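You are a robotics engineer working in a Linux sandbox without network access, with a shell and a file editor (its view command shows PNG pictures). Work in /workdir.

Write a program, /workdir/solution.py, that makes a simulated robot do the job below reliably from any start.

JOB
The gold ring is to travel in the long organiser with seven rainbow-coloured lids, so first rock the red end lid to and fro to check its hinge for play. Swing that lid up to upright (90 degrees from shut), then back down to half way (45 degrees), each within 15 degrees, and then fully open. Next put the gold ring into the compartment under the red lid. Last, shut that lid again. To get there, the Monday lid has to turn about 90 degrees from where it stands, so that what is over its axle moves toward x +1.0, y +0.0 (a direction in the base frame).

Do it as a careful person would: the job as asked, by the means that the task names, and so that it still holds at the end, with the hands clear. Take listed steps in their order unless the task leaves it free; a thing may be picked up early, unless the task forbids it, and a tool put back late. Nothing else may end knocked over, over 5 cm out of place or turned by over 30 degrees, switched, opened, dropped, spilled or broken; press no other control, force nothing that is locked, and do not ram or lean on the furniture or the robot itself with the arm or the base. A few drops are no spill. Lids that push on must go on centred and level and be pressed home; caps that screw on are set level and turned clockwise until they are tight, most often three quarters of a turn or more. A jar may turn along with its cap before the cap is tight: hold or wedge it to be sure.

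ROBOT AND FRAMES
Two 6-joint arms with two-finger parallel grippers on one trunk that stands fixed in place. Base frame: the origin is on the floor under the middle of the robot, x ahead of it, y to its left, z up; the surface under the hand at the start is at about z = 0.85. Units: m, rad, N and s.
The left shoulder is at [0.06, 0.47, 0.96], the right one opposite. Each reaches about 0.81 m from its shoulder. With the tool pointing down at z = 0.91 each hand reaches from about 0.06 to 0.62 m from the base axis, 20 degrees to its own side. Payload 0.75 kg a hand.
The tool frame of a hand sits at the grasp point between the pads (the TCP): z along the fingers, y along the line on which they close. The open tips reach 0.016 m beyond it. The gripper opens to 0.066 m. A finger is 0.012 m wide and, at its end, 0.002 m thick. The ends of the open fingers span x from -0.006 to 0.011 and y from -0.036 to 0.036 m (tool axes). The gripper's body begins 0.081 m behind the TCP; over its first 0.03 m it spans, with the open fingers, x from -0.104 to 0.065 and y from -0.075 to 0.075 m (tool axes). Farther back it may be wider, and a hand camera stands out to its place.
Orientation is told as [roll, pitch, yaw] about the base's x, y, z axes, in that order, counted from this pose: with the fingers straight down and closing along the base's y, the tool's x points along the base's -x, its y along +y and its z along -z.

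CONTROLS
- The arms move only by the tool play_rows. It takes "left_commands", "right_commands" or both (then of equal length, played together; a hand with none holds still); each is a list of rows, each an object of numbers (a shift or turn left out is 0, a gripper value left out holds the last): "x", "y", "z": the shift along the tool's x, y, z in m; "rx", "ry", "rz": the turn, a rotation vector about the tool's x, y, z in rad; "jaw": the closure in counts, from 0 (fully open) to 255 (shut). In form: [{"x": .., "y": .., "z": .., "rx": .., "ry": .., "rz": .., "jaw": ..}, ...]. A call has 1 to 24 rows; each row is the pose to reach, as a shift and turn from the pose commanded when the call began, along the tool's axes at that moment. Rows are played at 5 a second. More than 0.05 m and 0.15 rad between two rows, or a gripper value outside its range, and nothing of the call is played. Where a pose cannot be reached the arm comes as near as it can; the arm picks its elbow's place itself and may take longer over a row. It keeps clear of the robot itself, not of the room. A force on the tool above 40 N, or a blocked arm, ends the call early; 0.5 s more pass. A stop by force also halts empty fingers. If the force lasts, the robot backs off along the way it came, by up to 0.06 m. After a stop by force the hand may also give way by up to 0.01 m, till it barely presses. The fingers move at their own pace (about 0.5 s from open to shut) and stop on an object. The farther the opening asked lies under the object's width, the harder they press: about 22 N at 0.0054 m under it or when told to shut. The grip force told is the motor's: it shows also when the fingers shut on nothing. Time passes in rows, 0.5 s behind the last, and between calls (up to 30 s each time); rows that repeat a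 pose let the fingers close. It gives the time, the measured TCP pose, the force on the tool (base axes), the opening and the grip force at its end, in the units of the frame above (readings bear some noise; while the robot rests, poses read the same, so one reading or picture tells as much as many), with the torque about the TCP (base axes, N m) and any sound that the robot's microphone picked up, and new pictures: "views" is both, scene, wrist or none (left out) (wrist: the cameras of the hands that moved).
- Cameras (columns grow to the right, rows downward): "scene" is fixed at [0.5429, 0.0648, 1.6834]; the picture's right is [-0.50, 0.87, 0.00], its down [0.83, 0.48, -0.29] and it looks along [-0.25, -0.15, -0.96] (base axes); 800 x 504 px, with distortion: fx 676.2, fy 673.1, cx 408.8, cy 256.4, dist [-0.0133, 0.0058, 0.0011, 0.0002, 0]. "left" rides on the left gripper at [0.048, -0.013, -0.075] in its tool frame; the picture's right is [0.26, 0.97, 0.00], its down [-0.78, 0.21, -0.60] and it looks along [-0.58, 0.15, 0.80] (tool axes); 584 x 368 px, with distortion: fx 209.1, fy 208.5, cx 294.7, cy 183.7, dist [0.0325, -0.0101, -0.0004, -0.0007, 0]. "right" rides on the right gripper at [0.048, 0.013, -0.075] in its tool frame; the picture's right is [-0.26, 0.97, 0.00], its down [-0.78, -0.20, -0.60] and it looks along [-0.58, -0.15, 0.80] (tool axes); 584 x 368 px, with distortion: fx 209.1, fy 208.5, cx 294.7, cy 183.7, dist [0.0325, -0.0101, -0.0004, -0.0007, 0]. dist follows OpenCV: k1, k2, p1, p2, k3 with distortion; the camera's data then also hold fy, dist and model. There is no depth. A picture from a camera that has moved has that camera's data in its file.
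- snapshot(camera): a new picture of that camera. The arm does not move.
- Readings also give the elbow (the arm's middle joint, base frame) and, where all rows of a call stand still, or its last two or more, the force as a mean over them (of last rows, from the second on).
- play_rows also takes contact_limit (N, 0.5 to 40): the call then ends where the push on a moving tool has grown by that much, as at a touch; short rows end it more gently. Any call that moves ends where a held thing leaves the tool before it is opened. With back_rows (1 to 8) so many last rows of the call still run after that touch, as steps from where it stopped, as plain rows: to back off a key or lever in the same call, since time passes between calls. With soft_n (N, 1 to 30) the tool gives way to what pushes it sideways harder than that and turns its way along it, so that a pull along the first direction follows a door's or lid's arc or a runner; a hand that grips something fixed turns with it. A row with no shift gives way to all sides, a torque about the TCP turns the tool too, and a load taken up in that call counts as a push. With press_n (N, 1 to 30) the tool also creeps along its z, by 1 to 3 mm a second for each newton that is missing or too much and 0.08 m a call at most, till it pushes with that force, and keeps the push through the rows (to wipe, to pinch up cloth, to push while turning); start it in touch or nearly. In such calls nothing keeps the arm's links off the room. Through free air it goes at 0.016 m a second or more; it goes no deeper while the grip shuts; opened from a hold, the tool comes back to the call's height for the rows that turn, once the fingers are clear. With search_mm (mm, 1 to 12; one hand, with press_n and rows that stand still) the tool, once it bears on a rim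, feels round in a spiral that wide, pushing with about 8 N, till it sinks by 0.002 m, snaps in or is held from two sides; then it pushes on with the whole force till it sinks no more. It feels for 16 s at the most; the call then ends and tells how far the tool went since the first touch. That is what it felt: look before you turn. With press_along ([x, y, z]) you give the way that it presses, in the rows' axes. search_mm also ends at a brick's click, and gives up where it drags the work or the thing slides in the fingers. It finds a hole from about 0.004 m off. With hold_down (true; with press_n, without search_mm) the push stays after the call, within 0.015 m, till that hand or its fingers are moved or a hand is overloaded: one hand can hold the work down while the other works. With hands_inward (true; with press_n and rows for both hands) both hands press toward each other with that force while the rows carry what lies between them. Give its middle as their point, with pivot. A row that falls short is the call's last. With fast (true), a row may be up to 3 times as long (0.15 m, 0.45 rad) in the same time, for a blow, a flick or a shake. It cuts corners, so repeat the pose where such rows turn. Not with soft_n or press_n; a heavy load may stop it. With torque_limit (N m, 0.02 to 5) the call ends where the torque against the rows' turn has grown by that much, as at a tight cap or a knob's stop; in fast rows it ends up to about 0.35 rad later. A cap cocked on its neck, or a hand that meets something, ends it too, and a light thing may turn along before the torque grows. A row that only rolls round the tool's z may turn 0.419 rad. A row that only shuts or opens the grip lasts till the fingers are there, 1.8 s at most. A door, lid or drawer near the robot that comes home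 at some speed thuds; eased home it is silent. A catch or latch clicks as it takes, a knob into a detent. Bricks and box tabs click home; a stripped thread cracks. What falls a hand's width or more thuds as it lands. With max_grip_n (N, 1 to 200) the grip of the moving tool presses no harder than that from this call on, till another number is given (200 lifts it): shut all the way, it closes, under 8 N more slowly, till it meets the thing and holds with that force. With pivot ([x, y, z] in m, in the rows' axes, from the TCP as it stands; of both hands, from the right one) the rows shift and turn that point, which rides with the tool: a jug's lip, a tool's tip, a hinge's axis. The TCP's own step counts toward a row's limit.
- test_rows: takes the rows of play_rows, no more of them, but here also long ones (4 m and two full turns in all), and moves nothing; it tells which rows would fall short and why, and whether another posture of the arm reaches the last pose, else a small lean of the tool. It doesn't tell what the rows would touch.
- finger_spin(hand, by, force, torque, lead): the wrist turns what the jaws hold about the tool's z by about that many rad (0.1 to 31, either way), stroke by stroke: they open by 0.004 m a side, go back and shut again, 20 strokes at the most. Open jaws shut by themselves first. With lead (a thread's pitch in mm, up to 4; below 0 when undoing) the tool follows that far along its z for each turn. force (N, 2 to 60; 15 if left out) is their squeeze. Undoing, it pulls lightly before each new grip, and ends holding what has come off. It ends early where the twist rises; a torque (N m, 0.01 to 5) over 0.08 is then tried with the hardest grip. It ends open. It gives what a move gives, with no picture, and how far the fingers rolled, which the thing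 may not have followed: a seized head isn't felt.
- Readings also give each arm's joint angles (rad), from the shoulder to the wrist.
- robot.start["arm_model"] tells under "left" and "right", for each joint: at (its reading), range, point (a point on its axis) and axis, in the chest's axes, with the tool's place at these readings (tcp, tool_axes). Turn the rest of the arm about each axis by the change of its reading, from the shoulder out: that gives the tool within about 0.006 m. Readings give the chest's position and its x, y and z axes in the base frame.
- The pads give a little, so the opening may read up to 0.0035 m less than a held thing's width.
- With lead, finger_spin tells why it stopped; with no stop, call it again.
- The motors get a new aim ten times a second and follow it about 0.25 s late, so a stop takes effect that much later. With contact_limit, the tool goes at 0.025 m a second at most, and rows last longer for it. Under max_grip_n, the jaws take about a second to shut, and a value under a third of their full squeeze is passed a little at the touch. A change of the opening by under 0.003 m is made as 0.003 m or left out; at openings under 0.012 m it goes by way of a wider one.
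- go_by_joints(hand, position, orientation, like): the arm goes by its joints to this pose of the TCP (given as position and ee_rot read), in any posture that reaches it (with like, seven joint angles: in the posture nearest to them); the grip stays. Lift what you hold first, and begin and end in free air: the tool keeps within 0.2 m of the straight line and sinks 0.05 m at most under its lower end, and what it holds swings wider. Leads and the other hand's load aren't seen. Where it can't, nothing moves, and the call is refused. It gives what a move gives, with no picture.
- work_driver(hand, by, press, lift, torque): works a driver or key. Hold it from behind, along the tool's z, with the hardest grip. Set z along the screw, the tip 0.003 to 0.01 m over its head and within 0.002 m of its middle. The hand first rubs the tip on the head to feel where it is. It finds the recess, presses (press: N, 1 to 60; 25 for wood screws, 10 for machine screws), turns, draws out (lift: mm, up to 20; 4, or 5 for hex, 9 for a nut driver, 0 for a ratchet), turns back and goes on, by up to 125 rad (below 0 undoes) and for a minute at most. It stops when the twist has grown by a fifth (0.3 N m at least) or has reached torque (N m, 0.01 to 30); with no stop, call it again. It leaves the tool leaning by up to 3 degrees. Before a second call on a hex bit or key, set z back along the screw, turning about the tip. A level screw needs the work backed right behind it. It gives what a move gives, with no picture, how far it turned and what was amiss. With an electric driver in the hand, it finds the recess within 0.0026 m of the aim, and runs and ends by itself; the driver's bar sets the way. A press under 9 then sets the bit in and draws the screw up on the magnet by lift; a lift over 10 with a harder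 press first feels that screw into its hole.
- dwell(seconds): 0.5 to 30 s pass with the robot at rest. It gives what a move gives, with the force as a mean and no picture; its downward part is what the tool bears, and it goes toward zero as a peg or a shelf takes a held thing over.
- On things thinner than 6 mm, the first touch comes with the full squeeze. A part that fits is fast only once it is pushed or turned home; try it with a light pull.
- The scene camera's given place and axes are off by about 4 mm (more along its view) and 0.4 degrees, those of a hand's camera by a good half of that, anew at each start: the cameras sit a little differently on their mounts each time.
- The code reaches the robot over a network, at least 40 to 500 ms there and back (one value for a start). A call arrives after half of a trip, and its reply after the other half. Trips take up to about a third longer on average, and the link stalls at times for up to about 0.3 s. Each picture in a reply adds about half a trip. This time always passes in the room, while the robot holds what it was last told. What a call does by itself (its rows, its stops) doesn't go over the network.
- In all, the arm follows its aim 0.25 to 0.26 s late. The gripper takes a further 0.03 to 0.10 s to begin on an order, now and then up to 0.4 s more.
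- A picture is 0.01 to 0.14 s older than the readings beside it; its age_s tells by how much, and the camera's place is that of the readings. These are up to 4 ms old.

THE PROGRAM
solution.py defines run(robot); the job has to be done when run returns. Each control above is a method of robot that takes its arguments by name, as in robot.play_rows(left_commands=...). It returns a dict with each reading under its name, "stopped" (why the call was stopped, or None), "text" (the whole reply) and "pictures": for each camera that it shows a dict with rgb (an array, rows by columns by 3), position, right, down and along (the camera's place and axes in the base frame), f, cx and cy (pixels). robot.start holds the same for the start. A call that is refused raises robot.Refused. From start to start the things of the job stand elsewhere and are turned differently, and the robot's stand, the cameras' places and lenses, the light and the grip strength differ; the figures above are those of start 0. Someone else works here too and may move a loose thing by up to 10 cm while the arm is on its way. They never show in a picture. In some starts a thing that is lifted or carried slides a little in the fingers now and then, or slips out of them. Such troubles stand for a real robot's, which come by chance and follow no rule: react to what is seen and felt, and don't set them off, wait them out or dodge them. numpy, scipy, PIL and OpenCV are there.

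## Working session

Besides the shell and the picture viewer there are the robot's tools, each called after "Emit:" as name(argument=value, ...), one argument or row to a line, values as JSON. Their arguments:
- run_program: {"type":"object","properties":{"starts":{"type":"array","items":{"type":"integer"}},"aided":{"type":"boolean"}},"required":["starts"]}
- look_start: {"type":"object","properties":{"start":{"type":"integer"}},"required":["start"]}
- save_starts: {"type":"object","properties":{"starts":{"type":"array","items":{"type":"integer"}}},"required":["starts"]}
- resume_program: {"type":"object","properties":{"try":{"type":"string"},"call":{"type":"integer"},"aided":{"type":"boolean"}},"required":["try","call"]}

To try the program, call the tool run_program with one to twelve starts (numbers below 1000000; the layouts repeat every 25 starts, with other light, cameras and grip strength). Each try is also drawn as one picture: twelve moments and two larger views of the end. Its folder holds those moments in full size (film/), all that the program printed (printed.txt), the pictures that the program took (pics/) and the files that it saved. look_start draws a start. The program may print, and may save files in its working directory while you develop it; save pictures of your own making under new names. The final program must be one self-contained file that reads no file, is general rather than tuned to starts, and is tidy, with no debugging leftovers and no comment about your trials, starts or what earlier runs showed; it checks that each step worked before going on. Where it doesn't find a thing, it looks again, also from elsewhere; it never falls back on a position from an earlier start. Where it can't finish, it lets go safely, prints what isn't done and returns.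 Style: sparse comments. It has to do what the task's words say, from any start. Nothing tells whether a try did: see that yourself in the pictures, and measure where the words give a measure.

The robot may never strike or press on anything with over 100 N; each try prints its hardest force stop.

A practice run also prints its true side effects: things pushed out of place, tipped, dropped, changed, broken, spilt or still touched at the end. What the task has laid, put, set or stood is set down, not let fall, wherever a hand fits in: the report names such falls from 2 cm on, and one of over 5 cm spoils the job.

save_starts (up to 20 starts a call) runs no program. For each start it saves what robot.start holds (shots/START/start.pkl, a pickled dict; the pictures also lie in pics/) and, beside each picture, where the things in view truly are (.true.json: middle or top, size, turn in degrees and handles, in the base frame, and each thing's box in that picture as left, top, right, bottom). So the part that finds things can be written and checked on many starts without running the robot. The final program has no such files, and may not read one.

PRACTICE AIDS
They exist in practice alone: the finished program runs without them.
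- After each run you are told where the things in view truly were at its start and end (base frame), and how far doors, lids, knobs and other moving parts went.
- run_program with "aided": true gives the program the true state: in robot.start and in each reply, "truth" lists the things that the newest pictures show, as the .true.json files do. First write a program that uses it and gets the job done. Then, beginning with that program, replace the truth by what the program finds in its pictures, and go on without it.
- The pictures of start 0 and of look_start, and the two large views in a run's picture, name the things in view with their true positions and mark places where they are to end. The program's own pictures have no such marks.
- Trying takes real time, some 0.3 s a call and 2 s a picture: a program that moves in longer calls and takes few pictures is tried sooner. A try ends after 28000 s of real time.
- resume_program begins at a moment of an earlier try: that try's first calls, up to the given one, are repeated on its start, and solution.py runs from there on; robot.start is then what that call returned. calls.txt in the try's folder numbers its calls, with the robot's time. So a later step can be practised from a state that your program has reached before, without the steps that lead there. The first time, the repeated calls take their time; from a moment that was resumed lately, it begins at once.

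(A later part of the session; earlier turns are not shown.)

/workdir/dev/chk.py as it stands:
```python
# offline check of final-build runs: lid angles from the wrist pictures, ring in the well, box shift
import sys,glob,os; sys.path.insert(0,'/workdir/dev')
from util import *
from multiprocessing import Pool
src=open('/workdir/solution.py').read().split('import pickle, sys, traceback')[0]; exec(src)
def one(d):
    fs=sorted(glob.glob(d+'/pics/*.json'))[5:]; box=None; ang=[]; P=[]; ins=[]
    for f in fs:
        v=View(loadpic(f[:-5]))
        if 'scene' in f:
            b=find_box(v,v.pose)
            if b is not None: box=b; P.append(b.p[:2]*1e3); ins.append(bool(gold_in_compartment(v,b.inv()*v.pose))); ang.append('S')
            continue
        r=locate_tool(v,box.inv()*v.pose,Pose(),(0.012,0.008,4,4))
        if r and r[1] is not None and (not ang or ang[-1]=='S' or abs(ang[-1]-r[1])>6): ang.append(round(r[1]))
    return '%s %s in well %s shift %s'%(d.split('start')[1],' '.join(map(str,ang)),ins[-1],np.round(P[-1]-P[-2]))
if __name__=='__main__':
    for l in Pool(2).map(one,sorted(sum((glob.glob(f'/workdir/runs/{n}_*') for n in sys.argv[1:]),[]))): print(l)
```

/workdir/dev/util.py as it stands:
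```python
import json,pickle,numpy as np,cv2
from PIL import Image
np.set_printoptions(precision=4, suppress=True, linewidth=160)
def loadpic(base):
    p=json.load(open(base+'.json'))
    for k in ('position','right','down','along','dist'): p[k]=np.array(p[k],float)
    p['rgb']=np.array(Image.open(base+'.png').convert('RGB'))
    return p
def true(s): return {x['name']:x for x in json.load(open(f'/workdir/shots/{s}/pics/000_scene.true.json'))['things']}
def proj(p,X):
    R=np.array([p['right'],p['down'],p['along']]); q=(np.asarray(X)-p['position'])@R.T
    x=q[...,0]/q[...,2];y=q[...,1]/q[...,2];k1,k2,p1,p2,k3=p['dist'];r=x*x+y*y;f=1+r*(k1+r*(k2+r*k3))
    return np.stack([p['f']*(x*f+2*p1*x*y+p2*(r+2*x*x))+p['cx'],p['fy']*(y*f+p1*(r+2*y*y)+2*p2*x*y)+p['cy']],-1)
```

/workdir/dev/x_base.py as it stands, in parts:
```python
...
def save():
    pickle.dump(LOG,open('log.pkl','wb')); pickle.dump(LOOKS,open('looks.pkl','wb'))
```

Emit:
run_program(
  starts=[4024,4025,4026,4027,4028,4029,4030,4031,4032,4033,4034,4035],
)

```text
start 4024: the program ran to its end; ended at 155 s after 115 calls; force stops 0; side effects: none; picture: runs/053_start4024/film.png
truly, at the start (base frame, m): Monday lid middle [0.527, -0.086, 0.876], turned to -0.0 degrees (shut 0.0, open 120.0); gold ring middle [0.449, -0.098, 0.853], turned -45.0 degrees; Monday compartment top [0.53, -0.086, 0.853], turned -90.0 degrees; Thursday lid middle [0.527, -0.19, 0.876], turned to -0.0 degrees (shut 0.0, open 120.0); Friday lid middle [0.527, -0.225, 0.876], turned to -0.0 degrees (shut 0.0, open 120.0); Wednesday lid middle [0.527, -0.155, 0.876], turned to -0.0 degrees (shut 0.0, open 120.0); Saturday lid middle [0.527, -0.259, 0.876], turned to -0.0 degrees (shut 0.0, open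 120.0); Tuesday lid middle [0.527, -0.121, 0.876], turned to -0.0 degrees (shut 0.0, open 120.0); Sunday lid middle [0.527, -0.294, 0.876], turned to -0.0 degrees (shut 0.0, open 120.0); weekly pill organiser middle [0.53, -0.19, 0.862], turned -90.0 degrees; travel bottle cap middle [0.66, 0.13, 0.968], turned -80.0 degrees; travel bottle middle [0.66, 0.13, 0.911], turned -80.0 degrees; mixing cup middle [0.65, 0.02, 0.885], turned -90.0 degrees
truly, at the end (base frame, m): Monday lid middle [0.536, -0.08, 0.876], turned to -0.0 degrees (shut 0.0, open 120.0); gold ring middle [0.54, -0.08, 0.856], turned -41.0 degrees; Monday compartment top [0.539, -0.08, 0.853], turned -92.0 degrees; Sunday lid middle [0.528, -0.287, 0.876], turned to -0.0 degrees (shut 0.0, open 120.0); Saturday lid middle [0.53, -0.253, 0.876], turned to -0.0 degrees (shut 0.0, open 120.0); Friday lid middle [0.531, -0.218, 0.876], turned to -0.0 degrees (shut 0.0, open 120.0); Thursday lid middle [0.532, -0.184, 0.876], turned to -0.0 degrees (shut 0.0, open 120.0); weekly pill organiser middle [0.535, -0.184, 0.862], turned -92.0 degrees; Wednesday lid middle [0.533, -0.149, 0.876], turned to -0.0 degrees (shut 0.0, open 120.0); Tuesday lid middle [0.535, -0.115, 0.876], turned to -0.0 degrees (shut 0.0, open 120.0)
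truly, parts that move: Monday lid turns from 0 (shut) to 120 (open) degrees: -0 at the start, -0 to 120 on the way, -0 at the end; Thursday lid turns from 0 (shut) to 120 (open) degrees: -0 at the start, -0 to -0 on the way, -0 at the end; Friday lid turns from 0 (shut) to 120 (open) degrees: -0 at the start, -0 to -0 on the way, -0 at the end; Wednesday lid turns from 0 (shut) to 120 (open) degrees: -0 at the start, -0 to -0 on the way, -0 at the end; Saturday lid turns from 0 (shut) to 120 (open) degrees: -0 at the start, -0 to -0 on the way, -0 at the end; Tuesday lid turns from 0 (shut) to 120 (open) degrees: -0 at the start, -0 to -0 on the way, -0 at the end; Sunday lid turns from 0 (shut) to 120 (open) degrees: -0 at the start, -0 to -0 on the way, -0 at the end
Done.

start 4025: the program ran to its end; ended at 212 s after 122 calls; force stops 0; side effects: none; picture: runs/053_start4025/film.png
truly, at the start (base frame, m): Monday lid middle [0.477, -0.036, 0.876], turned to -0.0 degrees (shut 0.0, open 120.0); gold ring middle [0.465, 0.117, 0.853], turned 36.0 degrees; Monday compartment top [0.48, -0.036, 0.853], turned -90.0 degrees; Thursday lid middle [0.477, -0.14, 0.876], turned to -0.0 degrees (shut 0.0, open 120.0); Friday lid middle [0.477, -0.175, 0.876], turned to -0.0 degrees (shut 0.0, open 120.0); Wednesday lid middle [0.477, -0.106, 0.876], turned to -0.0 degrees (shut 0.0, open 120.0); Saturday lid middle [0.477, -0.209, 0.876], turned to -0.0 degrees (shut 0.0, open 120.0); Tuesday lid middle [0.477, -0.071, 0.876], turned to -0.0 degrees (shut 0.0, open 120.0); weekly pill organiser middle [0.48, -0.14, 0.862], turned -90.0 degrees; Sunday lid middle [0.477, -0.244, 0.876], turned to -0.0 degrees (shut 0.0, open 120.0);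 travel bottle cap middle [0.61, 0.18, 0.968], turned -80.0 degrees; travel bottle middle [0.61, 0.18, 0.911], turned -80.0 degrees; mixing cup middle [0.6, 0.07, 0.885], turned -90.0 degrees; measuring jug middle [0.63, 0.33, 0.922], turned 110.0 degrees; hand wash bottle pump middle [0.715, 0.08, 1.009], slid to -0.0 (shut 0.0, open 0.012); sponge middle [0.62, -0.36, 0.866]
truly, at the end (base frame, m): Monday lid middle [0.478, -0.036, 0.876], turned to -0.0 degrees (shut 0.0, open 120.0); gold ring middle [0.483, -0.036, 0.856], turned 36.0 degrees; Monday compartment top [0.481, -0.036, 0.853], turned -90.0 degrees; Sunday lid middle [0.478, -0.243, 0.876], turned to -0.0 degrees (shut 0.0, open 120.0); Saturday lid middle [0.478, -0.209, 0.876], turned to -0.0 degrees (shut 0.0, open 120.0); Friday lid middle [0.478, -0.174, 0.876], turned to -0.0 degrees (shut 0.0, open 120.0); Thursday lid middle [0.478, -0.14, 0.876], turned to -0.0 degrees (shut 0.0, open 120.0); weekly pill organiser middle [0.481, -0.14, 0.862], turned -90.0 degrees; Wednesday lid middle [0.478, -0.105, 0.876], turned to -0.0 degrees (shut 0.0, open 120.0); Tuesday lid middle [0.478, -0.07, 0.876], turned to -0.0 degrees (shut 0.0, open 120.0); travel bottle middle [0.61, 0.18, 0.911], turned -80.0 degrees; sponge middle [0.62, -0.36, 0.866]
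truly, parts that move: Monday lid turns from 0 (shut) to 120 (open) degrees: -0 at the start, -0 to 120 on the way, -0 at the end; Thursday lid turns from 0 (shut) to 120 (open) degrees: -0 at the start, -0 to -0 on the way, -0 at the end; Friday lid turns from 0 (shut) to 120 (open) degrees: -0 at the start, -0 to -0 on the way, -0 at the end; Wednesday lid turns from 0 (shut) to 120 (open) degrees: -0 at the start, -0 to -0 on the way, -0 at the end; Saturday lid turns from 0 (shut) to 120 (open) degrees: -0 at the start, -0 to -0 on the way, -0 at the end; Tuesday lid turns from 0 (shut) to 120 (open) degrees: -0 at the start, -0 to -0 on the way, -0 at the end; Sunday lid turns from 0 (shut) to 120 (open) degrees: -0 at the start, -0 to -0 on the way, -0 at the end; hand wash bottle pump slides from 0 (shut) to 12 (open) mm: -0 at the start, -0 to -0 on the way, -0 at the end
Done.

start 4026: the program ran to its end; ended at 235 s after 132 calls; force stops 0; side effects: none; picture: runs/053_start4026/film.png
truly, at the start (base frame, m): Monday lid middle [0.477, -0.036, 0.876], turned to -0.0 degrees (shut 0.0, open 120.0); gold ring middle [0.454, 0.111, 0.853], turned 169.0 degrees; Monday compartment top [0.48, -0.036, 0.853], turned -90.0 degrees; Thursday lid middle [0.477, -0.14, 0.876], turned to -0.0 degrees (shut 0.0, open 120.0); Friday lid middle [0.477, -0.175, 0.876], turned to -0.0 degrees (shut 0.0, open 120.0); Wednesday lid middle [0.477, -0.105, 0.876], turned to -0.0 degrees (shut 0.0, open 120.0); Saturday lid middle [0.477, -0.209, 0.876], turned to -0.0 degrees (shut 0.0, open 120.0); Tuesday lid middle [0.477, -0.071, 0.876], turned to -0.0 degrees (shut 0.0, open 120.0); weekly pill organiser middle [0.48, -0.14, 0.862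], turned -90.0 degrees; Sunday lid middle [0.477, -0.244, 0.876], turned to -0.0 degrees (shut 0.0, open 120.0); travel bottle cap middle [0.61, 0.18, 0.968], turned -80.0 degrees; travel bottle middle [0.61, 0.18, 0.911], turned -80.0 degrees; mixing cup middle [0.6, 0.07, 0.885], turned -90.0 degrees; measuring jug middle [0.63, 0.33, 0.922], turned 110.0 degrees; hand wash bottle pump middle [0.715, 0.08, 1.009], slid to -0.0 (shut 0.0, open 0.012); sponge middle [0.62, -0.36, 0.866]
truly, at the end (base frame, m): Monday lid middle [0.473, -0.035, 0.876], turned to -0.0 degrees (shut 0.0, open 120.0); Monday compartment top [0.476, -0.035, 0.853], turned -89.0 degrees; Sunday lid middle [0.476, -0.242, 0.876], turned to -0.0 degrees (shut 0.0, open 120.0); Saturday lid middle [0.476, -0.208, 0.876], turned to -0.0 degrees (shut 0.0, open 120.0); Friday lid middle [0.475, -0.173, 0.876], turned to -0.0 degrees (shut 0.0, open 120.0); Thursday lid middle [0.474, -0.138, 0.876], turned to -0.0 degrees (shut 0.0, open 120.0); weekly pill organiser middle [0.478, -0.138, 0.862], turned -89.0 degrees; Wednesday lid middle [0.474, -0.104, 0.876], turned to -0.0 degrees (shut 0.0, open 120.0); Tuesday lid middle [0.473, -0.069, 0.876], turned to -0.0 degrees (shut 0.0, open 120.0); travel bottle cap middle [0.61, 0.18, 0.968], turned -80.0 degrees; travel bottle middle [0.61, 0.18, 0.911], turned -80.0 degrees; sponge middle [0.62, -0.36, 0.866]
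truly, parts that move: Monday lid turns from 0 (shut) to 120 (open) degrees: -0 at the start, -0 to 118.4 on the way, -0 at the end; Thursday lid turns from 0 (shut) to 120 (open) degrees: -0 at the start, -0 to -0 on the way, -0 at the end; Friday lid turns from 0 (shut) to 120 (open) degrees: -0 at the start, -0 to -0 on the way, -0 at the end; Wednesday lid turns from 0 (shut) to 120 (open) degrees: -0 at the start, -0 to -0 on the way, -0 at the end; Saturday lid turns from 0 (shut) to 120 (open) degrees: -0 at the start, -0 to -0 on the way, -0 at the end; Tuesday lid turns from 0 (shut) to 120 (open) degrees: -0 at the start, -0 to -0 on the way, -0 at the end; Sunday lid turns from 0 (shut) to 120 (open) degrees: -0 at the start, -0 to -0 on the way, -0 at the end; hand wash bottle pump slides from 0 (shut) to 12 (open) mm: -0 at the start, -0 to -0 on the way, -0 at the end
Done.

start 4027: the program ran to its end; ended at 207 s after 134 calls; force stops 0; side effects: none; picture: runs/053_start4027/film.png
truly, at the start (base frame, m): Monday lid middle [0.527, -0.036, 0.876], turned to -0.0 degrees (shut 0.0, open 120.0); gold ring middle [0.426, 0.054, 0.853], turned -67.0 degrees; Monday compartment top [0.53, -0.036, 0.853], turned -90.0 degrees; Friday lid middle [0.527, -0.175, 0.876], turned to -0.0 degrees (shut 0.0, open 120.0); Saturday lid middle [0.527, -0.209, 0.876], turned to -0.0 degrees (shut 0.0, open 120.0); Thursday lid middle [0.527, -0.14, 0.876], turned to -0.0 degrees (shut 0.0, open 120.0); Sunday lid middle [0.527, -0.244, 0.876], turned to -0.0 degrees (shut 0.0, open 120.0); Wednesday lid middle [0.527, -0.105, 0.876], turned to -0.0 degrees (shut 0.0, open 120.0); weekly pill organiser middle [0.53, -0.14, 0.862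], turned -90.0 degrees; Tuesday lid middle [0.527, -0.071, 0.876], turned to -0.0 degrees (shut 0.0, open 120.0); travel bottle cap middle [0.66, 0.18, 0.968], turned -80.0 degrees; mixing cup middle [0.65, 0.07, 0.885], turned -90.0 degrees; travel bottle middle [0.66, 0.18, 0.911], turned -80.0 degrees
truly, at the end (base frame, m): Monday lid middle [0.525, -0.034, 0.876], turned to -0.0 degrees (shut 0.0, open 120.0); Monday compartment top [0.528, -0.034, 0.853], turned -90.0 degrees; Sunday lid middle [0.526, -0.242, 0.876], turned to -0.0 degrees (shut 0.0, open 120.0); Saturday lid middle [0.526, -0.207, 0.876], turned to -0.0 degrees (shut 0.0, open 120.0); Friday lid middle [0.526, -0.172, 0.876], turned to -0.0 degrees (shut 0.0, open 120.0); Thursday lid middle [0.525, -0.138, 0.876], turned to -0.0 degrees (shut 0.0, open 120.0); weekly pill organiser middle [0.529, -0.138, 0.862], turned -90.0 degrees; Wednesday lid middle [0.525, -0.103, 0.876], turned to -0.0 degrees (shut 0.0, open 120.0); Tuesday lid middle [0.525, -0.069, 0.876], turned to -0.0 degrees (shut 0.0, open 120.0)
truly, parts that move: Monday lid turns from 0 (shut) to 120 (open) degrees: -0 at the start, -0 to 120 on the way, -0 at the end; Friday lid turns from 0 (shut) to 120 (open) degrees: -0 at the start, -0 to -0 on the way, -0 at the end; Saturday lid turns from 0 (shut) to 120 (open) degrees: -0 at the start, -0 to -0 on the way, -0 at the end; Thursday lid turns from 0 (shut) to 120 (open) degrees: -0 at the start, -0 to -0 on the way, -0 at the end; Sunday lid turns from 0 (shut) to 120 (open) degrees: -0 at the start, -0 to -0 on the way, -0 at the end; Wednesday lid turns from 0 (shut) to 120 (open) degrees: -0 at the start, -0 to -0 on the way, -0 at the end; Tuesday lid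 turns from 0 (shut) to 120 (open) degrees: -0 at the start, -0 to -0 on the way, -0 at the end; hand wash bottle pump slides from 0 (shut) to 12 (open) mm: -0 at the start, -0 to -0 on the way, -0 at the end
Setback while putting the ring in: the ring is not in the fingers.
Done.

start 4028: the program ran to its end; ended at 172 s after 121 calls; force stops 0; side effects: none; picture: runs/053_start4028/film.png
truly, at the start (base frame, m): Monday lid middle [0.527, -0.036, 0.876], turned to -0.0 degrees (shut 0.0, open 120.0); gold ring middle [0.348, -0.086, 0.853], turned 65.0 degrees; Monday compartment top [0.53, -0.036, 0.853], turned -90.0 degrees; Friday lid middle [0.527, -0.175, 0.876], turned to -0.0 degrees (shut 0.0, open 120.0); Thursday lid middle [0.527, -0.14, 0.876], turned to -0.0 degrees (shut 0.0, open 120.0); Saturday lid middle [0.527, -0.209, 0.876], turned to -0.0 degrees (shut 0.0, open 120.0); Wednesday lid middle [0.527, -0.106, 0.876], turned to -0.0 degrees (shut 0.0, open 120.0); Sunday lid middle [0.527, -0.244, 0.876], turned to -0.0 degrees (shut 0.0, open 120.0); Tuesday lid middle [0.527, -0.071, 0.876], turned to -0.0 degrees (shut 0.0, open 120.0); weekly pill organiser middle [0.53, -0.14, 0.862], turned -90.0 degrees; travel bottle cap middle [0.66, 0.18, 0.968], turned -80.0 degrees; mixing cup middle [0.65, 0.07, 0.885], turned -90.0 degrees; travel bottle middle [0.66, 0.18, 0.911], turned -80.0 degrees; sponge middle [0.67, -0.36, 0.866]
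truly, at the end (base frame, m): Monday lid middle [0.522, -0.037, 0.876], turned to -0.0 degrees (shut 0.0, open 120.0); Monday compartment top [0.525, -0.037, 0.853], turned -89.0 degrees; Sunday lid middle [0.525, -0.245, 0.876], turned to -0.0 degrees (shut 0.0, open 120.0); Saturday lid middle [0.524, -0.21, 0.876], turned to -0.0 degrees (shut 0.0, open 120.0); Friday lid middle [0.524, -0.175, 0.876], turned to -0.0 degrees (shut 0.0, open 120.0); Thursday lid middle [0.523, -0.141, 0.876], turned to -0.0 degrees (shut 0.0, open 120.0); weekly pill organiser middle [0.527, -0.141, 0.862], turned -89.0 degrees; Wednesday lid middle [0.523, -0.106, 0.876], turned to -0.0 degrees (shut 0.0, open 120.0); Tuesday lid middle [0.522, -0.072, 0.876], turned to -0.0 degrees (shut 0.0, open 120.0); travel bottle cap middle [0.66, 0.18, 0.968], turned -80.0 degrees
truly, parts that move: Monday lid turns from 0 (shut) to 120 (open) degrees: -0 at the start, -0 to 120 on the way, -0 at the end; Friday lid turns from 0 (shut) to 120 (open) degrees: -0 at the start, -0 to -0 on the way, -0 at the end; Thursday lid turns from 0 (shut) to 120 (open) degrees: -0 at the start, -0 to -0 on the way, -0 at the end; Saturday lid turns from 0 (shut) to 120 (open) degrees: -0 at the start, -0 to -0 on the way, -0 at the end; Wednesday lid turns from 0 (shut) to 120 (open) degrees: -0 at the start, -0 to -0 on the way, -0 at the end; Sunday lid turns from 0 (shut) to 120 (open) degrees: -0 at the start, -0 to -0 on the way, -0 at the end; Tuesday lid turns from 0 (shut) to 120 (open) degrees: -0 at the start, -0 to -0 on the way, -0 at the end
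Done.

start 4029: the program ran to its end; ended at 170 s after 122 calls; force stops 0; side effects: none; picture: runs/053_start4029/film.png
truly, at the start (base frame, m): Monday lid middle [0.477, -0.036, 0.876], turned to -0.0 degrees (shut 0.0, open 120.0); gold ring middle [0.3, -0.036, 0.853], turned 22.0 degrees; Monday compartment top [0.48, -0.036, 0.853], turned -90.0 degrees; Thursday lid middle [0.477, -0.14, 0.876], turned to -0.0 degrees (shut 0.0, open 120.0); Wednesday lid middle [0.477, -0.105, 0.876], turned to -0.0 degrees (shut 0.0, open 120.0); Friday lid middle [0.477, -0.175, 0.876], turned to -0.0 degrees (shut 0.0, open 120.0); Tuesday lid middle [0.477, -0.071, 0.876], turned to -0.0 degrees (shut 0.0, open 120.0); Saturday lid middle [0.477, -0.209, 0.876], turned to -0.0 degrees (shut 0.0, open 120.0); weekly pill organiser middle [0.48, -0.14, 0.862], turned -90.0 degrees; Sunday lid middle [0.477, -0.244, 0.876], turned to -0.0 degrees (shut 0.0, open 120.0); travel bottle cap middle [0.61, 0.18, 0.968], turned -80.0 degrees; travel bottle middle [0.61, 0.18, 0.911], turned -80.0 degrees; mixing cup middle [0.6, 0.07, 0.885], turned -90.0 degrees
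truly, at the end (base frame, m): Monday lid middle [0.48, -0.033, 0.876], turned to -0.0 degrees (shut 0.0, open 120.0); Monday compartment top [0.483, -0.033, 0.853], turned -90.0 degrees; Sunday lid middle [0.478, -0.24, 0.876], turned to -0.0 degrees (shut 0.0, open 120.0); Saturday lid middle [0.479, -0.206, 0.876], turned to -0.0 degrees (shut 0.0, open 120.0); Friday lid middle [0.479, -0.171, 0.876], turned to -0.0 degrees (shut 0.0, open 120.0); Thursday lid middle [0.479, -0.137, 0.876], turned to -0.0 degrees (shut 0.0, open 120.0); weekly pill organiser middle [0.483, -0.137, 0.862], turned -90.0 degrees; Wednesday lid middle [0.48, -0.102, 0.876], turned to -0.0 degrees (shut 0.0, open 120.0); Tuesday lid middle [0.48, -0.068, 0.876], turned to -0.0 degrees (shut 0.0, open 120.0); travel bottle cap middle [0.61, 0.18, 0.968], turned -80.0 degrees; measuring jug middle [0.63, 0.33, 0.922], turned 110.0 degrees; travel bottle middle [0.61, 0.18, 0.911], turned -80.0 degrees; sponge middle [0.62, -0.36, 0.866]
truly, parts that move: Monday lid turns from 0 (shut) to 120 (open) degrees: -0 at the start, -0 to 120 on the way, -0 at the end; Thursday lid turns from 0 (shut) to 120 (open) degrees: -0 at the start, -0 to -0 on the way, -0 at the end; Wednesday lid turns from 0 (shut) to 120 (open) degrees: -0 at the start, -0 to -0 on the way, -0 at the end; Friday lid turns from 0 (shut) to 120 (open) degrees: -0 at the start, -0 to -0 on the way, -0 at the end; Tuesday lid turns from 0 (shut) to 120 (open) degrees: -0 at the start, -0 to -0 on the way, -0 at the end; Saturday lid turns from 0 (shut) to 120 (open) degrees: -0 at the start, -0 to -0 on the way, -0 at the end; Sunday lid turns from 0 (shut) to 120 (open) degrees: -0 at the start, -0 to -0 on the way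, -0 at the end
Done.

start 4030: the program ran to its end; ended at 199 s after 130 calls; force stops 0; side effects: none; picture: runs/053_start4030/film.png
truly, at the start (base frame, m): Monday lid middle [0.477, -0.036, 0.876], turned to -0.0 degrees (shut 0.0, open 120.0); gold ring middle [0.384, 0.015, 0.853], turned -107.0 degrees; Monday compartment top [0.48, -0.036, 0.853], turned -90.0 degrees; Friday lid middle [0.477, -0.175, 0.876], turned to -0.0 degrees (shut 0.0, open 120.0); Thursday lid middle [0.477, -0.14, 0.876], turned to -0.0 degrees (shut 0.0, open 120.0); Saturday lid middle [0.477, -0.209, 0.876], turned to -0.0 degrees (shut 0.0, open 120.0); Wednesday lid middle [0.477, -0.105, 0.876], turned to -0.0 degrees (shut 0.0, open 120.0); Sunday lid middle [0.477, -0.244, 0.876], turned to -0.0 degrees (shut 0.0, open 120.0); weekly pill organiser middle [0.48, -0.14, 0.862], turned -90.0 degrees; Tuesday lid middle [0.477, -0.071, 0.876], turned to -0.0 degrees (shut 0.0, open 120.0); travel bottle cap middle [0.61, 0.18, 0.968], turned -80.0 degrees; mixing cup middle [0.6, 0.07, 0.885], turned -90.0 degrees; travel bottle middle [0.61, 0.18, 0.911], turned -80.0 degrees; sponge middle [0.62, -0.36, 0.866]; vitamin caplet middle [0.693, -0.095, 0.857], turned -90.0 degrees; hand wash bottle pump middle [0.715, 0.08, 1.009], slid to -0.0 (shut 0.0, open 0.012)
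truly, at the end (base frame, m): Monday lid middle [0.483, -0.035, 0.876], turned to -0.0 degrees (shut 0.0, open 120.0); Monday compartment top [0.487, -0.035, 0.853], turned -91.0 degrees; Sunday lid middle [0.479, -0.242, 0.876], turned to -0.0 degrees (shut 0.0, open 120.0); Saturday lid middle [0.48, -0.208, 0.876], turned to -0.0 degrees (shut 0.0, open 120.0); Friday lid middle [0.481, -0.173, 0.876], turned to -0.0 degrees (shut 0.0, open 120.0); Thursday lid middle [0.481, -0.139, 0.876], turned to -0.0 degrees (shut 0.0, open 120.0); weekly pill organiser middle [0.484, -0.139, 0.862], turned -91.0 degrees; Wednesday lid middle [0.482, -0.104, 0.876], turned to -0.0 degrees (shut 0.0, open 120.0); Tuesday lid middle [0.483, -0.07, 0.876], turned to -0.0 degrees (shut 0.0, open 120.0); travel bottle cap middle [0.61, 0.18, 0.968], turned -80.0 degrees; measuring jug middle [0.63, 0.33, 0.922], turned 110.0 degrees; travel bottle middle [0.61, 0.18, 0.911], turned -80.0 degrees; sponge middle [0.62, -0.36, 0.866]
truly, parts that move: Monday lid turns from 0 (shut) to 120 (open) degrees: -0 at the start, -0 to 120 on the way, -0 at the end; Friday lid turns from 0 (shut) to 120 (open) degrees: -0 at the start, -0 to -0 on the way, -0 at the end; Thursday lid turns from 0 (shut) to 120 (open) degrees: -0 at the start, -0 to -0 on the way, -0 at the end; Saturday lid turns from 0 (shut) to 120 (open) degrees: -0 at the start, -0 to -0 on the way, -0 at the end; Wednesday lid turns from 0 (shut) to 120 (open) degrees: -0 at the start, -0 to -0 on the way, -0 at the end; Sunday lid turns from 0 (shut) to 120 (open) degrees: -0 at the start, -0 to -0 on the way, -0 at the end; Tuesday lid turns from 0 (shut) to 120 (open) degrees: -0 at the start, -0 to -0 on the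 way, -0 at the end; hand wash bottle pump slides from 0 (shut) to 12 (open) mm: -0 at the start, -0 to -0 on the way, -0 at the end
Done.

start 4031: the program ran to its end; ended at 244 s after 141 calls; force stops 0; side effects: none; picture: runs/053_start4031/film.png
truly, at the start (base frame, m): Monday lid middle [0.427, -0.086, 0.876], turned to -0.0 degrees (shut 0.0, open 120.0); gold ring middle [0.48, -0.049, 0.853], turned 118.0 degrees; Monday compartment top [0.43, -0.086, 0.853], turned -90.0 degrees; Thursday lid middle [0.427, -0.19, 0.876], turned to -0.0 degrees (shut 0.0, open 120.0); Wednesday lid middle [0.427, -0.155, 0.876], turned to -0.0 degrees (shut 0.0, open 120.0); Friday lid middle [0.427, -0.225, 0.876], turned to -0.0 degrees (shut 0.0, open 120.0); Tuesday lid middle [0.427, -0.121, 0.876], turned to -0.0 degrees (shut 0.0, open 120.0); Saturday lid middle [0.427, -0.259, 0.876], turned to -0.0 degrees (shut 0.0, open 120.0); weekly pill organiser middle [0.43, -0.19, 0.862], turned -90.0 degrees; Sunday lid middle [0.427, -0.294, 0.876], turned to -0.0 degrees (shut 0.0, open 120.0); travel bottle cap middle [0.56, 0.13, 0.968], turned -80.0 degrees; mixing cup middle [0.55, 0.02, 0.885], turned -90.0 degrees; travel bottle middle [0.56, 0.13, 0.911], turned -80.0 degrees; hand wash bottle pump middle [0.665, 0.03, 1.009], slid to -0.0 (shut 0.0, open 0.012); measuring jug middle [0.58, 0.28, 0.922], turned 110.0 degrees; hand wash bottle middle [0.67, 0.03, 0.917], turned -90.0 degrees
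truly, at the end (base frame, m): Monday lid middle [0.431, -0.083, 0.876], turned to -0.0 degrees (shut 0.0, open 120.0); gold ring middle [0.436, -0.084, 0.856], turned 116.0 degrees; Monday compartment top [0.434, -0.083, 0.853], turned -90.0 degrees; Sunday lid middle [0.43, -0.291, 0.876], turned to -0.0 degrees (shut 0.0, open 120.0); Saturday lid middle [0.43, -0.256, 0.876], turned to -0.0 degrees (shut 0.0, open 120.0); Friday lid middle [0.43, -0.222, 0.876], turned to -0.0 degrees (shut 0.0, open 120.0); Thursday lid middle [0.431, -0.187, 0.876], turned to -0.0 degrees (shut 0.0, open 120.0); weekly pill organiser middle [0.434, -0.187, 0.862], turned -90.0 degrees; Wednesday lid middle [0.431, -0.153, 0.876], turned to -0.0 degrees (shut 0.0, open 120.0); Tuesday lid middle [0.431, -0.118, 0.876], turned to -0.0 degrees (shut 0.0, open 120.0); travel bottle middle [0.56, 0.13, 0.911], turned -80.0 degrees; sponge middle [0.57, -0.41, 0.866]; mixing cup middle [0.55, 0.02, 0.885], turned -90.0 degrees
truly, parts that move: Monday lid turns from 0 (shut) to 120 (open) degrees: -0 at the start, -0 to 120 on the way, -0 at the end; Thursday lid turns from 0 (shut) to 120 (open) degrees: -0 at the start, -0 to -0 on the way, -0 at the end; Wednesday lid turns from 0 (shut) to 120 (open) degrees: -0 at the start, -0 to -0 on the way, -0 at the end; Friday lid turns from 0 (shut) to 120 (open) degrees: -0 at the start, -0 to -0 on the way, -0 at the end; Tuesday lid turns from 0 (shut) to 120 (open) degrees: -0 at the start, -0 to -0 on the way, -0 at the end; Saturday lid turns from 0 (shut) to 120 (open) degrees: -0 at the start, -0 to -0 on the way, -0 at the end; Sunday lid turns from 0 (shut) to 120 (open) degrees: -0 at the start, -0 to -0 on the way, -0 at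 the end; hand wash bottle pump slides from 0 (shut) to 12 (open) mm: -0 at the start, -0 to -0 on the way, -0 at the end
Done.

start 4032: the program ran to its end; ended at 199 s after 125 calls; force stops 0; side effects: none; picture: runs/053_start4032/film.png
truly, at the start (base frame, m): Monday lid middle [0.477, -0.036, 0.876], turned to -0.0 degrees (shut 0.0, open 120.0); gold ring middle [0.31, -0.05, 0.853], turned -75.0 degrees; Monday compartment top [0.48, -0.036, 0.853], turned -90.0 degrees; Saturday lid middle [0.477, -0.209, 0.876], turned to -0.0 degrees (shut 0.0, open 120.0); Sunday lid middle [0.477, -0.244, 0.876], turned to -0.0 degrees (shut 0.0, open 120.0); Friday lid middle [0.477, -0.175, 0.876], turned to -0.0 degrees (shut 0.0, open 120.0); Thursday lid middle [0.477, -0.14, 0.876], turned to -0.0 degrees (shut 0.0, open 120.0); Wednesday lid middle [0.477, -0.105, 0.876], turned to -0.0 degrees (shut 0.0, open 120.0); weekly pill organiser middle [0.48, -0.14, 0.862], turned -90.0 degrees; Tuesday lid middle [0.477, -0.071, 0.876], turned to -0.0 degrees (shut 0.0, open 120.0); sponge middle [0.62, -0.36, 0.866]; travel bottle cap middle [0.61, 0.18, 0.968], turned -80.0 degrees; mixing cup middle [0.6, 0.07, 0.885], turned -90.0 degrees; travel bottle middle [0.61, 0.18, 0.911], turned -80.0 degrees; vitamin caplet middle [0.693, -0.095, 0.857], turned -90.0 degrees; rechargeable battery middle [0.722, -0.312, 0.875], turned 50.0 degrees
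truly, at the end (base frame, m): Monday lid middle [0.484, -0.028, 0.876], turned to -0.0 degrees (shut 0.0, open 120.0); Monday compartment top [0.487, -0.028, 0.853], turned -92.0 degrees; Sunday lid middle [0.478, -0.235, 0.876], turned to -0.0 degrees (shut 0.0, open 120.0); Saturday lid middle [0.479, -0.2, 0.876], turned to -0.0 degrees (shut 0.0, open 120.0); Friday lid middle [0.48, -0.166, 0.876], turned to -0.0 degrees (shut 0.0, open 120.0); Thursday lid middle [0.481, -0.131, 0.876], turned to -0.0 degrees (shut 0.0, open 120.0); weekly pill organiser middle [0.484, -0.131, 0.862], turned -92.0 degrees; Wednesday lid middle [0.482, -0.097, 0.876], turned to -0.0 degrees (shut 0.0, open 120.0); Tuesday lid middle [0.483, -0.062, 0.876], turned to -0.0 degrees (shut 0.0, open 120.0); travel bottle cap middle [0.61, 0.18, 0.968], turned -80.0 degrees; measuring jug middle [0.63, 0.33, 0.922], turned 110.0 degrees; travel bottle middle [0.61, 0.18, 0.911], turned -80.0 degrees; sponge middle [0.62, -0.36, 0.866]
truly, parts that move: Monday lid turns from 0 (shut) to 120 (open) degrees: -0 at the start, -0 to 120 on the way, -0 at the end; Saturday lid turns from 0 (shut) to 120 (open) degrees: -0 at the start, -0 to -0 on the way, -0 at the end; Sunday lid turns from 0 (shut) to 120 (open) degrees: -0 at the start, -0 to -0 on the way, -0 at the end; Friday lid turns from 0 (shut) to 120 (open) degrees: -0 at the start, -0 to -0 on the way, -0 at the end; Thursday lid turns from 0 (shut) to 120 (open) degrees: -0 at the start, -0 to -0 on the way, -0 at the end; Wednesday lid turns from 0 (shut) to 120 (open) degrees: -0 at the start, -0 to -0 on the way, -0 at the end; Tuesday lid turns from 0 (shut) to 120 (open) degrees: -0 at the start, -0 to -0 on the way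, -0 at the end; hand wash bottle pump slides from 0 (shut) to 12 (open) mm: -0 at the start, -0 to -0 on the way, -0 at the end
Done.

start 4033: the program ran to its end; ended at 177 s after 116 calls; force stops 0; side effects: none; picture: runs/053_start4033/film.png
truly, at the start (base frame, m): Monday lid middle [0.477, 0.014, 0.876], turned to -0.0 degrees (shut 0.0, open 120.0); gold ring middle [0.409, 0.124, 0.853], turned -99.0 degrees; Monday compartment top [0.48, 0.014, 0.853], turned -90.0 degrees; Saturday lid middle [0.477, -0.159, 0.876], turned to -0.0 degrees (shut 0.0, open 120.0); Friday lid middle [0.477, -0.125, 0.876], turned to -0.0 degrees (shut 0.0, open 120.0); Sunday lid middle [0.477, -0.194, 0.876], turned to -0.0 degrees (shut 0.0, open 120.0); Thursday lid middle [0.477, -0.09, 0.876], turned to -0.0 degrees (shut 0.0, open 120.0); Wednesday lid middle [0.477, -0.056, 0.876], turned to -0.0 degrees (shut 0.0, open 120.0); weekly pill organiser middle [0.48, -0.09, 0.862], turned -90.0 degrees; Tuesday lid middle [0.477, -0.021, 0.876], turned to -0.0 degrees (shut 0.0, open 120.0); travel bottle cap middle [0.61, 0.23, 0.968], turned -80.0 degrees; mixing cup middle [0.6, 0.12, 0.885], turned -90.0 degrees; travel bottle middle [0.61, 0.23, 0.911], turned -80.0 degrees; sponge middle [0.62, -0.31, 0.866]; hand wash bottle pump middle [0.715, 0.13, 1.009], slid to -0.0 (shut 0.0, open 0.012); measuring jug middle [0.63, 0.38, 0.922], turned 110.0 degrees
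truly, at the end (base frame, m): Monday lid middle [0.477, 0.016, 0.876], turned to -0.0 degrees (shut 0.0, open 120.0); Monday compartment top [0.48, 0.016, 0.853], turned -90.0 degrees; Sunday lid middle [0.476, -0.191, 0.876], turned to -0.0 degrees (shut 0.0, open 120.0); Saturday lid middle [0.477, -0.156, 0.876], turned to -0.0 degrees (shut 0.0, open 120.0); Friday lid middle [0.477, -0.122, 0.876], turned to -0.0 degrees (shut 0.0, open 120.0); Thursday lid middle [0.477, -0.087, 0.876], turned to -0.0 degrees (shut 0.0, open 120.0); weekly pill organiser middle [0.48, -0.087, 0.862], turned -90.0 degrees; travel bottle cap middle [0.61, 0.23, 0.968], turned -80.0 degrees; Wednesday lid middle [0.477, -0.053, 0.876], turned to -0.0 degrees (shut 0.0, open 120.0); travel bottle middle [0.61, 0.23, 0.911], turned -80.0 degrees; Tuesday lid middle [0.477, -0.018, 0.876], turned to -0.0 degrees (shut 0.0, open 120.0); measuring jug middle [0.63, 0.38, 0.922], turned 110.0 degrees; sponge middle [0.62, -0.31, 0.866]; mixing cup middle [0.6, 0.12, 0.885], turned -90.0 degrees
truly, parts that move: Monday lid turns from 0 (shut) to 120 (open) degrees: -0 at the start, -0 to 120 on the way, -0 at the end; Saturday lid turns from 0 (shut) to 120 (open) degrees: -0 at the start, -0 to -0 on the way, -0 at the end; Friday lid turns from 0 (shut) to 120 (open) degrees: -0 at the start, -0 to -0 on the way, -0 at the end; Sunday lid turns from 0 (shut) to 120 (open) degrees: -0 at the start, -0 to -0 on the way, -0 at the end; Thursday lid turns from 0 (shut) to 120 (open) degrees: -0 at the start, -0 to -0 on the way, -0 at the end; Wednesday lid turns from 0 (shut) to 120 (open) degrees: -0 at the start, -0 to -0 on the way, -0 at the end; Tuesday lid turns from 0 (shut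) to 120 (open) degrees: -0 at the start, -0 to -0 on the way, -0 at the end; hand wash bottle pump slides from 0 (shut) to 12 (open) mm: -0 at the start, -0 to -0 on the way, -0 at the end
Done.

start 4034: the program ran to its end; ended at 182 s after 114 calls; force stops 0; side effects: none; picture: runs/053_start4034/film.png
truly, at the start (base frame, m): Monday lid middle [0.477, -0.036, 0.876], turned to -0.0 degrees (shut 0.0, open 120.0); gold ring middle [0.425, 0.129, 0.853], turned 107.0 degrees; Monday compartment top [0.48, -0.036, 0.853], turned -90.0 degrees; Friday lid middle [0.477, -0.175, 0.876], turned to -0.0 degrees (shut 0.0, open 120.0); Saturday lid middle [0.477, -0.209, 0.876], turned to -0.0 degrees (shut 0.0, open 120.0); Thursday lid middle [0.477, -0.14, 0.876], turned to -0.0 degrees (shut 0.0, open 120.0); Sunday lid middle [0.477, -0.244, 0.876], turned to -0.0 degrees (shut 0.0, open 120.0); Wednesday lid middle [0.477, -0.105, 0.876], turned to -0.0 degrees (shut 0.0, open 120.0); weekly pill organiser middle [0.48, -0.14, 0.862], turned -90.0 degrees; Tuesday lid middle [0.477, -0.071, 0.876], turned to -0.0 degrees (shut 0.0, open 120.0); travel bottle cap middle [0.61, 0.18, 0.968], turned -80.0 degrees; travel bottle middle [0.61, 0.18, 0.911], turned -80.0 degrees; mixing cup middle [0.6, 0.07, 0.885], turned -90.0 degrees; sponge middle [0.62, -0.36, 0.866]
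truly, at the end (base frame, m): Monday lid middle [0.479, -0.036, 0.876], turned to -0.0 degrees (shut 0.0, open 120.0); Monday compartment top [0.483, -0.036, 0.853], turned -90.0 degrees; Sunday lid middle [0.479, -0.244, 0.876], turned to -0.0 degrees (shut 0.0, open 120.0); Saturday lid middle [0.479, -0.209, 0.876], turned to -0.0 degrees (shut 0.0, open 120.0); Friday lid middle [0.479, -0.174, 0.876], turned to -0.0 degrees (shut 0.0, open 120.0); Thursday lid middle [0.479, -0.14, 0.876], turned to -0.0 degrees (shut 0.0, open 120.0); weekly pill organiser middle [0.482, -0.14, 0.862], turned -90.0 degrees; Wednesday lid middle [0.479, -0.105, 0.876], turned to -0.0 degrees (shut 0.0, open 120.0); Tuesday lid middle [0.479, -0.071, 0.876], turned to -0.0 degrees (shut 0.0, open 120.0); travel bottle cap middle [0.61, 0.18, 0.968], turned -80.0 degrees; travel bottle middle [0.61, 0.18, 0.911], turned -80.0 degrees; measuring jug middle [0.63, 0.33, 0.922], turned 110.0 degrees; sponge middle [0.62, -0.36, 0.866]
truly, parts that move: Monday lid turns from 0 (shut) to 120 (open) degrees: -0 at the start, -0 to 120 on the way, -0 at the end; Friday lid turns from 0 (shut) to 120 (open) degrees: -0 at the start, -0 to -0 on the way, -0 at the end; Saturday lid turns from 0 (shut) to 120 (open) degrees: -0 at the start, -0 to -0 on the way, -0 at the end; Thursday lid turns from 0 (shut) to 120 (open) degrees: -0 at the start, -0 to -0 on the way, -0 at the end; Sunday lid turns from 0 (shut) to 120 (open) degrees: -0 at the start, -0 to -0 on the way, -0 at the end; Wednesday lid turns from 0 (shut) to 120 (open) degrees: -0 at the start, -0 to -0 on the way, -0 at the end; Tuesday lid turns from 0 (shut) to 120 (open) degrees: -0 at the start, -0 to -0 on the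 way, -0 at the end; hand wash bottle pump slides from 0 (shut) to 12 (open) mm: -0 at the start, -0 to -0 on the way, -0 at the end
Done.

start 4035: the program ran to its end; ended at 172 s after 122 calls; force stops 0; side effects: none; picture: runs/053_start4035/film.png
truly, at the start (base frame, m): Monday lid middle [0.527, -0.036, 0.876], turned to -0.0 degrees (shut 0.0, open 120.0); gold ring middle [0.358, -0.117, 0.853], turned -150.0 degrees; Monday compartment top [0.53, -0.036, 0.853], turned -90.0 degrees; Tuesday lid middle [0.527, -0.071, 0.876], turned to -0.0 degrees (shut 0.0, open 120.0); Wednesday lid middle [0.527, -0.105, 0.876], turned to -0.0 degrees (shut 0.0, open 120.0); Thursday lid middle [0.527, -0.14, 0.876], turned to -0.0 degrees (shut 0.0, open 120.0); Friday lid middle [0.527, -0.175, 0.876], turned to -0.0 degrees (shut 0.0, open 120.0); Saturday lid middle [0.527, -0.209, 0.876], turned to -0.0 degrees (shut 0.0, open 120.0); weekly pill organiser middle [0.53, -0.14, 0.862], turned -90.0 degrees; Sunday lid middle [0.527, -0.244, 0.876], turned to -0.0 degrees (shut 0.0, open 120.0); travel bottle cap middle [0.66, 0.18, 0.968], turned -80.0 degrees; mixing cup middle [0.65, 0.07, 0.885], turned -90.0 degrees; travel bottle middle [0.66, 0.18, 0.911], turned -80.0 degrees
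truly, at the end (base frame, m): Monday lid middle [0.538, -0.032, 0.876], turned to -0.0 degrees (shut 0.0, open 120.0); Monday compartment top [0.541, -0.032, 0.853], turned -92.0 degrees; Sunday lid middle [0.529, -0.239, 0.876], turned to -0.0 degrees (shut 0.0, open 120.0); Saturday lid middle [0.53, -0.204, 0.876], turned to -0.0 degrees (shut 0.0, open 120.0); Friday lid middle [0.532, -0.17, 0.876], turned to -0.0 degrees (shut 0.0, open 120.0); Thursday lid middle [0.533, -0.135, 0.876], turned to -0.0 degrees (shut 0.0, open 120.0); weekly pill organiser middle [0.537, -0.135, 0.862], turned -92.0 degrees; Wednesday lid middle [0.535, -0.101, 0.876], turned to -0.0 degrees (shut 0.0, open 120.0); Tuesday lid middle [0.536, -0.066, 0.876], turned to -0.0 degrees (shut 0.0, open 120.0); travel bottle cap middle [0.66, 0.18, 0.968], turned -80.0 degrees
truly, parts that move: Monday lid turns from 0 (shut) to 120 (open) degrees: -0 at the start, -0 to 120 on the way, -0 at the end; Tuesday lid turns from 0 (shut) to 120 (open) degrees: -0 at the start, -0 to -0 on the way, -0 at the end; Wednesday lid turns from 0 (shut) to 120 (open) degrees: -0 at the start, -0 to -0 on the way, -0 at the end; Thursday lid turns from 0 (shut) to 120 (open) degrees: -0 at the start, -0 to -0 on the way, -0 at the end; Friday lid turns from 0 (shut) to 120 (open) degrees: -0 at the start, -0 to -0 on the way, -0 at the end; Saturday lid turns from 0 (shut) to 120 (open) degrees: -0 at the start, -0 to -0 on the way, -0 at the end; Sunday lid turns from 0 (shut) to 120 (open) degrees: -0 at the start, -0 to -0 on the way, -0 at the end
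Done.
```

```bash
cd /workdir/dev; OMP_NUM_THREADS=1 python chk.py 053
```

```text
4024 S S 0 7 0 63 88 46 118 S 113 120 S 119 5 in well True shift [ 4. -0.]
4025 S S 0 54 88 48 118 S 121 S 121 6 -1 in well True shift [0. 1.]
4026 S S 1 49 86 49 115 S 121 S 120 8 1 in well True shift [-0.  0.]
4027 S S 0 7 1 71 90 42 119 S S S 115 S 119 5 in well True shift [0. 0.]
4028 S S 0 7 1 73 89 50 117 S 115 S 119 5 in well True shift [ 0. -0.]
4029 S S 0 41 92 48 118 S 106 112 S 120 8 0 in well True shift [-1.  1.]
4030 S S 0 7 0 75 90 50 118 S 118 S 121 7 0 in well True shift [ 2. -0.]
4031 S S 0 6 56 89 50 118 S 118 S 120 7 0 in well True shift [1. 0.]
4032 S S 0 7 1 46 91 41 117 S 116 S 122 8 -1 in well True shift [ 0. -0.]
4033 S S 0 6 52 87 45 117 S 122 S 121 9 0 in well True shift [-1. -0.]
4034 S S 0 6 55 88 47 118 S 121 S 121 5 in well True shift [-0.  0.]
4035 S S 0 70 92 45 119 S 122 115 S 119 5 in well True shift [ 3. -1.]
```

```bash
cd /workdir; cmp solution.py dev/final_053.py && echo same; wc -l solution.py; ls -d */ | head -50; ls -d *053* runs/*053* 2>/dev/null | head -20
```

```text
same
1096 solution.py
__pycache__/
dev/
pics/
runs/
shots/
start0/
runs/053_start4024
runs/053_start4025
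runs/053_start4026
runs/053_start4027
runs/053_start4028
runs/053_start4029
runs/053_start4030
runs/053_start4031
runs/053_start4032
runs/053_start4033
runs/053_start4034
runs/053_start4035
```

```bash
cd /workdir; D=$(find . -maxdepth 3 -type d -name '*053_start4027*' | head -1); echo $D; cat $D/printed.txt; cat $D/calls.txt | cut -c1-200 | head -150; ls $D/pics | grep png
```

```text
./runs/053_start4027
Setback while putting the ring in: the ring is not in the fingers.
Done.
1 0.2 s snapshot
2 0.6 s snapshot
3 3.8 s play_rows
4 6.2 s play_rows
5 6.5 s snapshot
6 7.0 s snapshot
7 13.0 s play_rows
8 13.2 s snapshot
9 15.4 s play_rows
10 16.5 s play_rows
11 17.9 s play_rows
12 18.8 s play_rows
13 19.7 s play_rows
14 20.7 s play_rows
15 21.6 s play_rows
16 22.6 s play_rows
17 23.9 s play_rows
18 28.9 s play_rows
19 29.1 s snapshot
20 30.9 s play_rows
21 31.1 s snapshot
22 32.5 s play_rows
23 33.5 s play_rows
24 35.2 s play_rows
25 36.2 s play_rows
26 37.1 s play_rows
27 38.0 s play_rows
28 39.0 s play_rows
29 40.1 s play_rows
30 41.0 s play_rows
31 42.0 s play_rows
32 42.9 s play_rows
33 43.9 s play_rows
34 44.8 s play_rows
35 45.7 s play_rows
36 46.7 s play_rows
37 47.6 s play_rows
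38 48.6 s play_rows
39 49.8 s play_rows
40 50.0 s snapshot
41 52.7 s play_rows
42 56.5 s play_rows
43 57.9 s play_rows
44 59.6 s play_rows
45 59.9 s snapshot
46 61.6 s play_rows
47 62.8 s play_rows
48 65.1 s play_rows
49 67.1 s play_rows
50 68.2 s play_rows
51 68.5 s snapshot
52 70.6 s play_rows
53 71.7 s play_rows
54 75.5 s play_rows
55 77.9 s play_rows
56 79.0 s play_rows
57 79.2 s snapshot
58 80.9 s play_rows
59 82.0 s play_rows
60 82.2 s snapshot
61 83.9 s play_rows
62 85.1 s play_rows
63 90.2 s play_rows
64 92.2 s play_rows
65 93.5 s play_rows
66 93.8 s snapshot
67 97.4 s play_rows
68 97.7 s snapshot
69 102.8 s play_rows
70 104.6 s play_rows
71 104.8 s snapshot
72 106.5 s play_rows
73 107.8 s play_rows
74 108.7 s play_rows
75 109.7 s play_rows
76 109.9 s snapshot
77 111.0 s play_rows
78 112.1 s play_rows
79 112.3 s snapshot
80 114.6 s play_rows
81 115.6 s play_rows
82 117.1 s play_rows
83 119.5 s play_rows
84 123.4 s play_rows
85 123.6 s snapshot
86 124.1 s snapshot
87 129.3 s play_rows
88 131.0 s play_rows
89 131.2 s snapshot
90 132.9 s play_rows
91 134.5 s play_rows
92 135.6 s play_rows
93 136.5 s play_rows
94 136.8 s snapshot
95 138.1 s play_rows
96 138.3 s snapshot
97 140.4 s play_rows
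98 141.9 s play_rows
99 144.1 s play_rows
100 146.6 s play_rows
101 147.9 s play_rows
102 148.1 s snapshot
103 150.5 s play_rows
104 150.7 s snapshot
105 152.0 s play_rows
106 152.9 s play_rows
107 154.1 s play_rows
108 155.7 s play_rows
109 157.2 s play_rows
110 159.4 s play_rows
111 159.6 s snapshot
112 163.9 s play_rows
113 164.2 s snapshot
114 167.2 s play_rows
115 171.5 s play_rows
116 171.8 s snapshot
117 175.9 s play_rows
118 181.5 s play_rows
119 182.6 s play_rows
120 184.0 s play_rows
121 185.5 s play_rows
122 185.8 s snapshot
123 187.9 s play_rows
124 189.9 s play_rows
125 190.9 s play_rows
126 192.3 s play_rows
127 193.2 s play_rows
128 194.2 s play_rows
129 195.2 s play_rows
130 197.1 s play_rows
131 198.4 s play_rows
132 202.6 s play_rows
133 202.8 s snapshot
134 206.5 s play_rows
000_left.png
000_right.png
000_scene.png
001_left.png
002_right.png
006_scene.png
007_scene.png
010_right.png
023_left.png
026_left.png
048_left.png
055_right.png
062_right.png
070_right.png
073_right.png
081_right.png
084_scene.png
088_right.png
094_right.png
097_right.png
105_scene.png
106_scene.png
110_right.png
115_right.png
118_right.png
125_right.png
127_right.png
135_right.png
138_scene.png
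141_right.png
149_right.png
161_right.png
```

```bash
cd /workdir/runs/053_start4027; ls . film; python - <<'E'
from PIL import Image, ImageDraw
names=['070_right','073_right','081_right','088_right','094_right','097_right','110_right','115_right','118_right']
W,H=584,368
im=Image.new('RGB',(W*3,H*3))
for i,n in enumerate(names):
    p=Image.open(f'pics/{n}.png').convert('RGB'); ImageDraw.Draw(p).text((5,5),n,fill=(255,0,0))
    im.paste(p,((i%3)*W,(i//3)*H))
im.save('/workdir/dev/v4027.png')
E
```

```text
.:
calls.txt
film
film.png
pics
printed.txt
solution.py

film:
00_0s.png
01_7s.png
02_24s.png
03_47s.png
04_65s.png
05_84s.png
06_98s.png
07_115s.png
08_124s.png
09_156s.png
10_176s.png
11_207s.png
```

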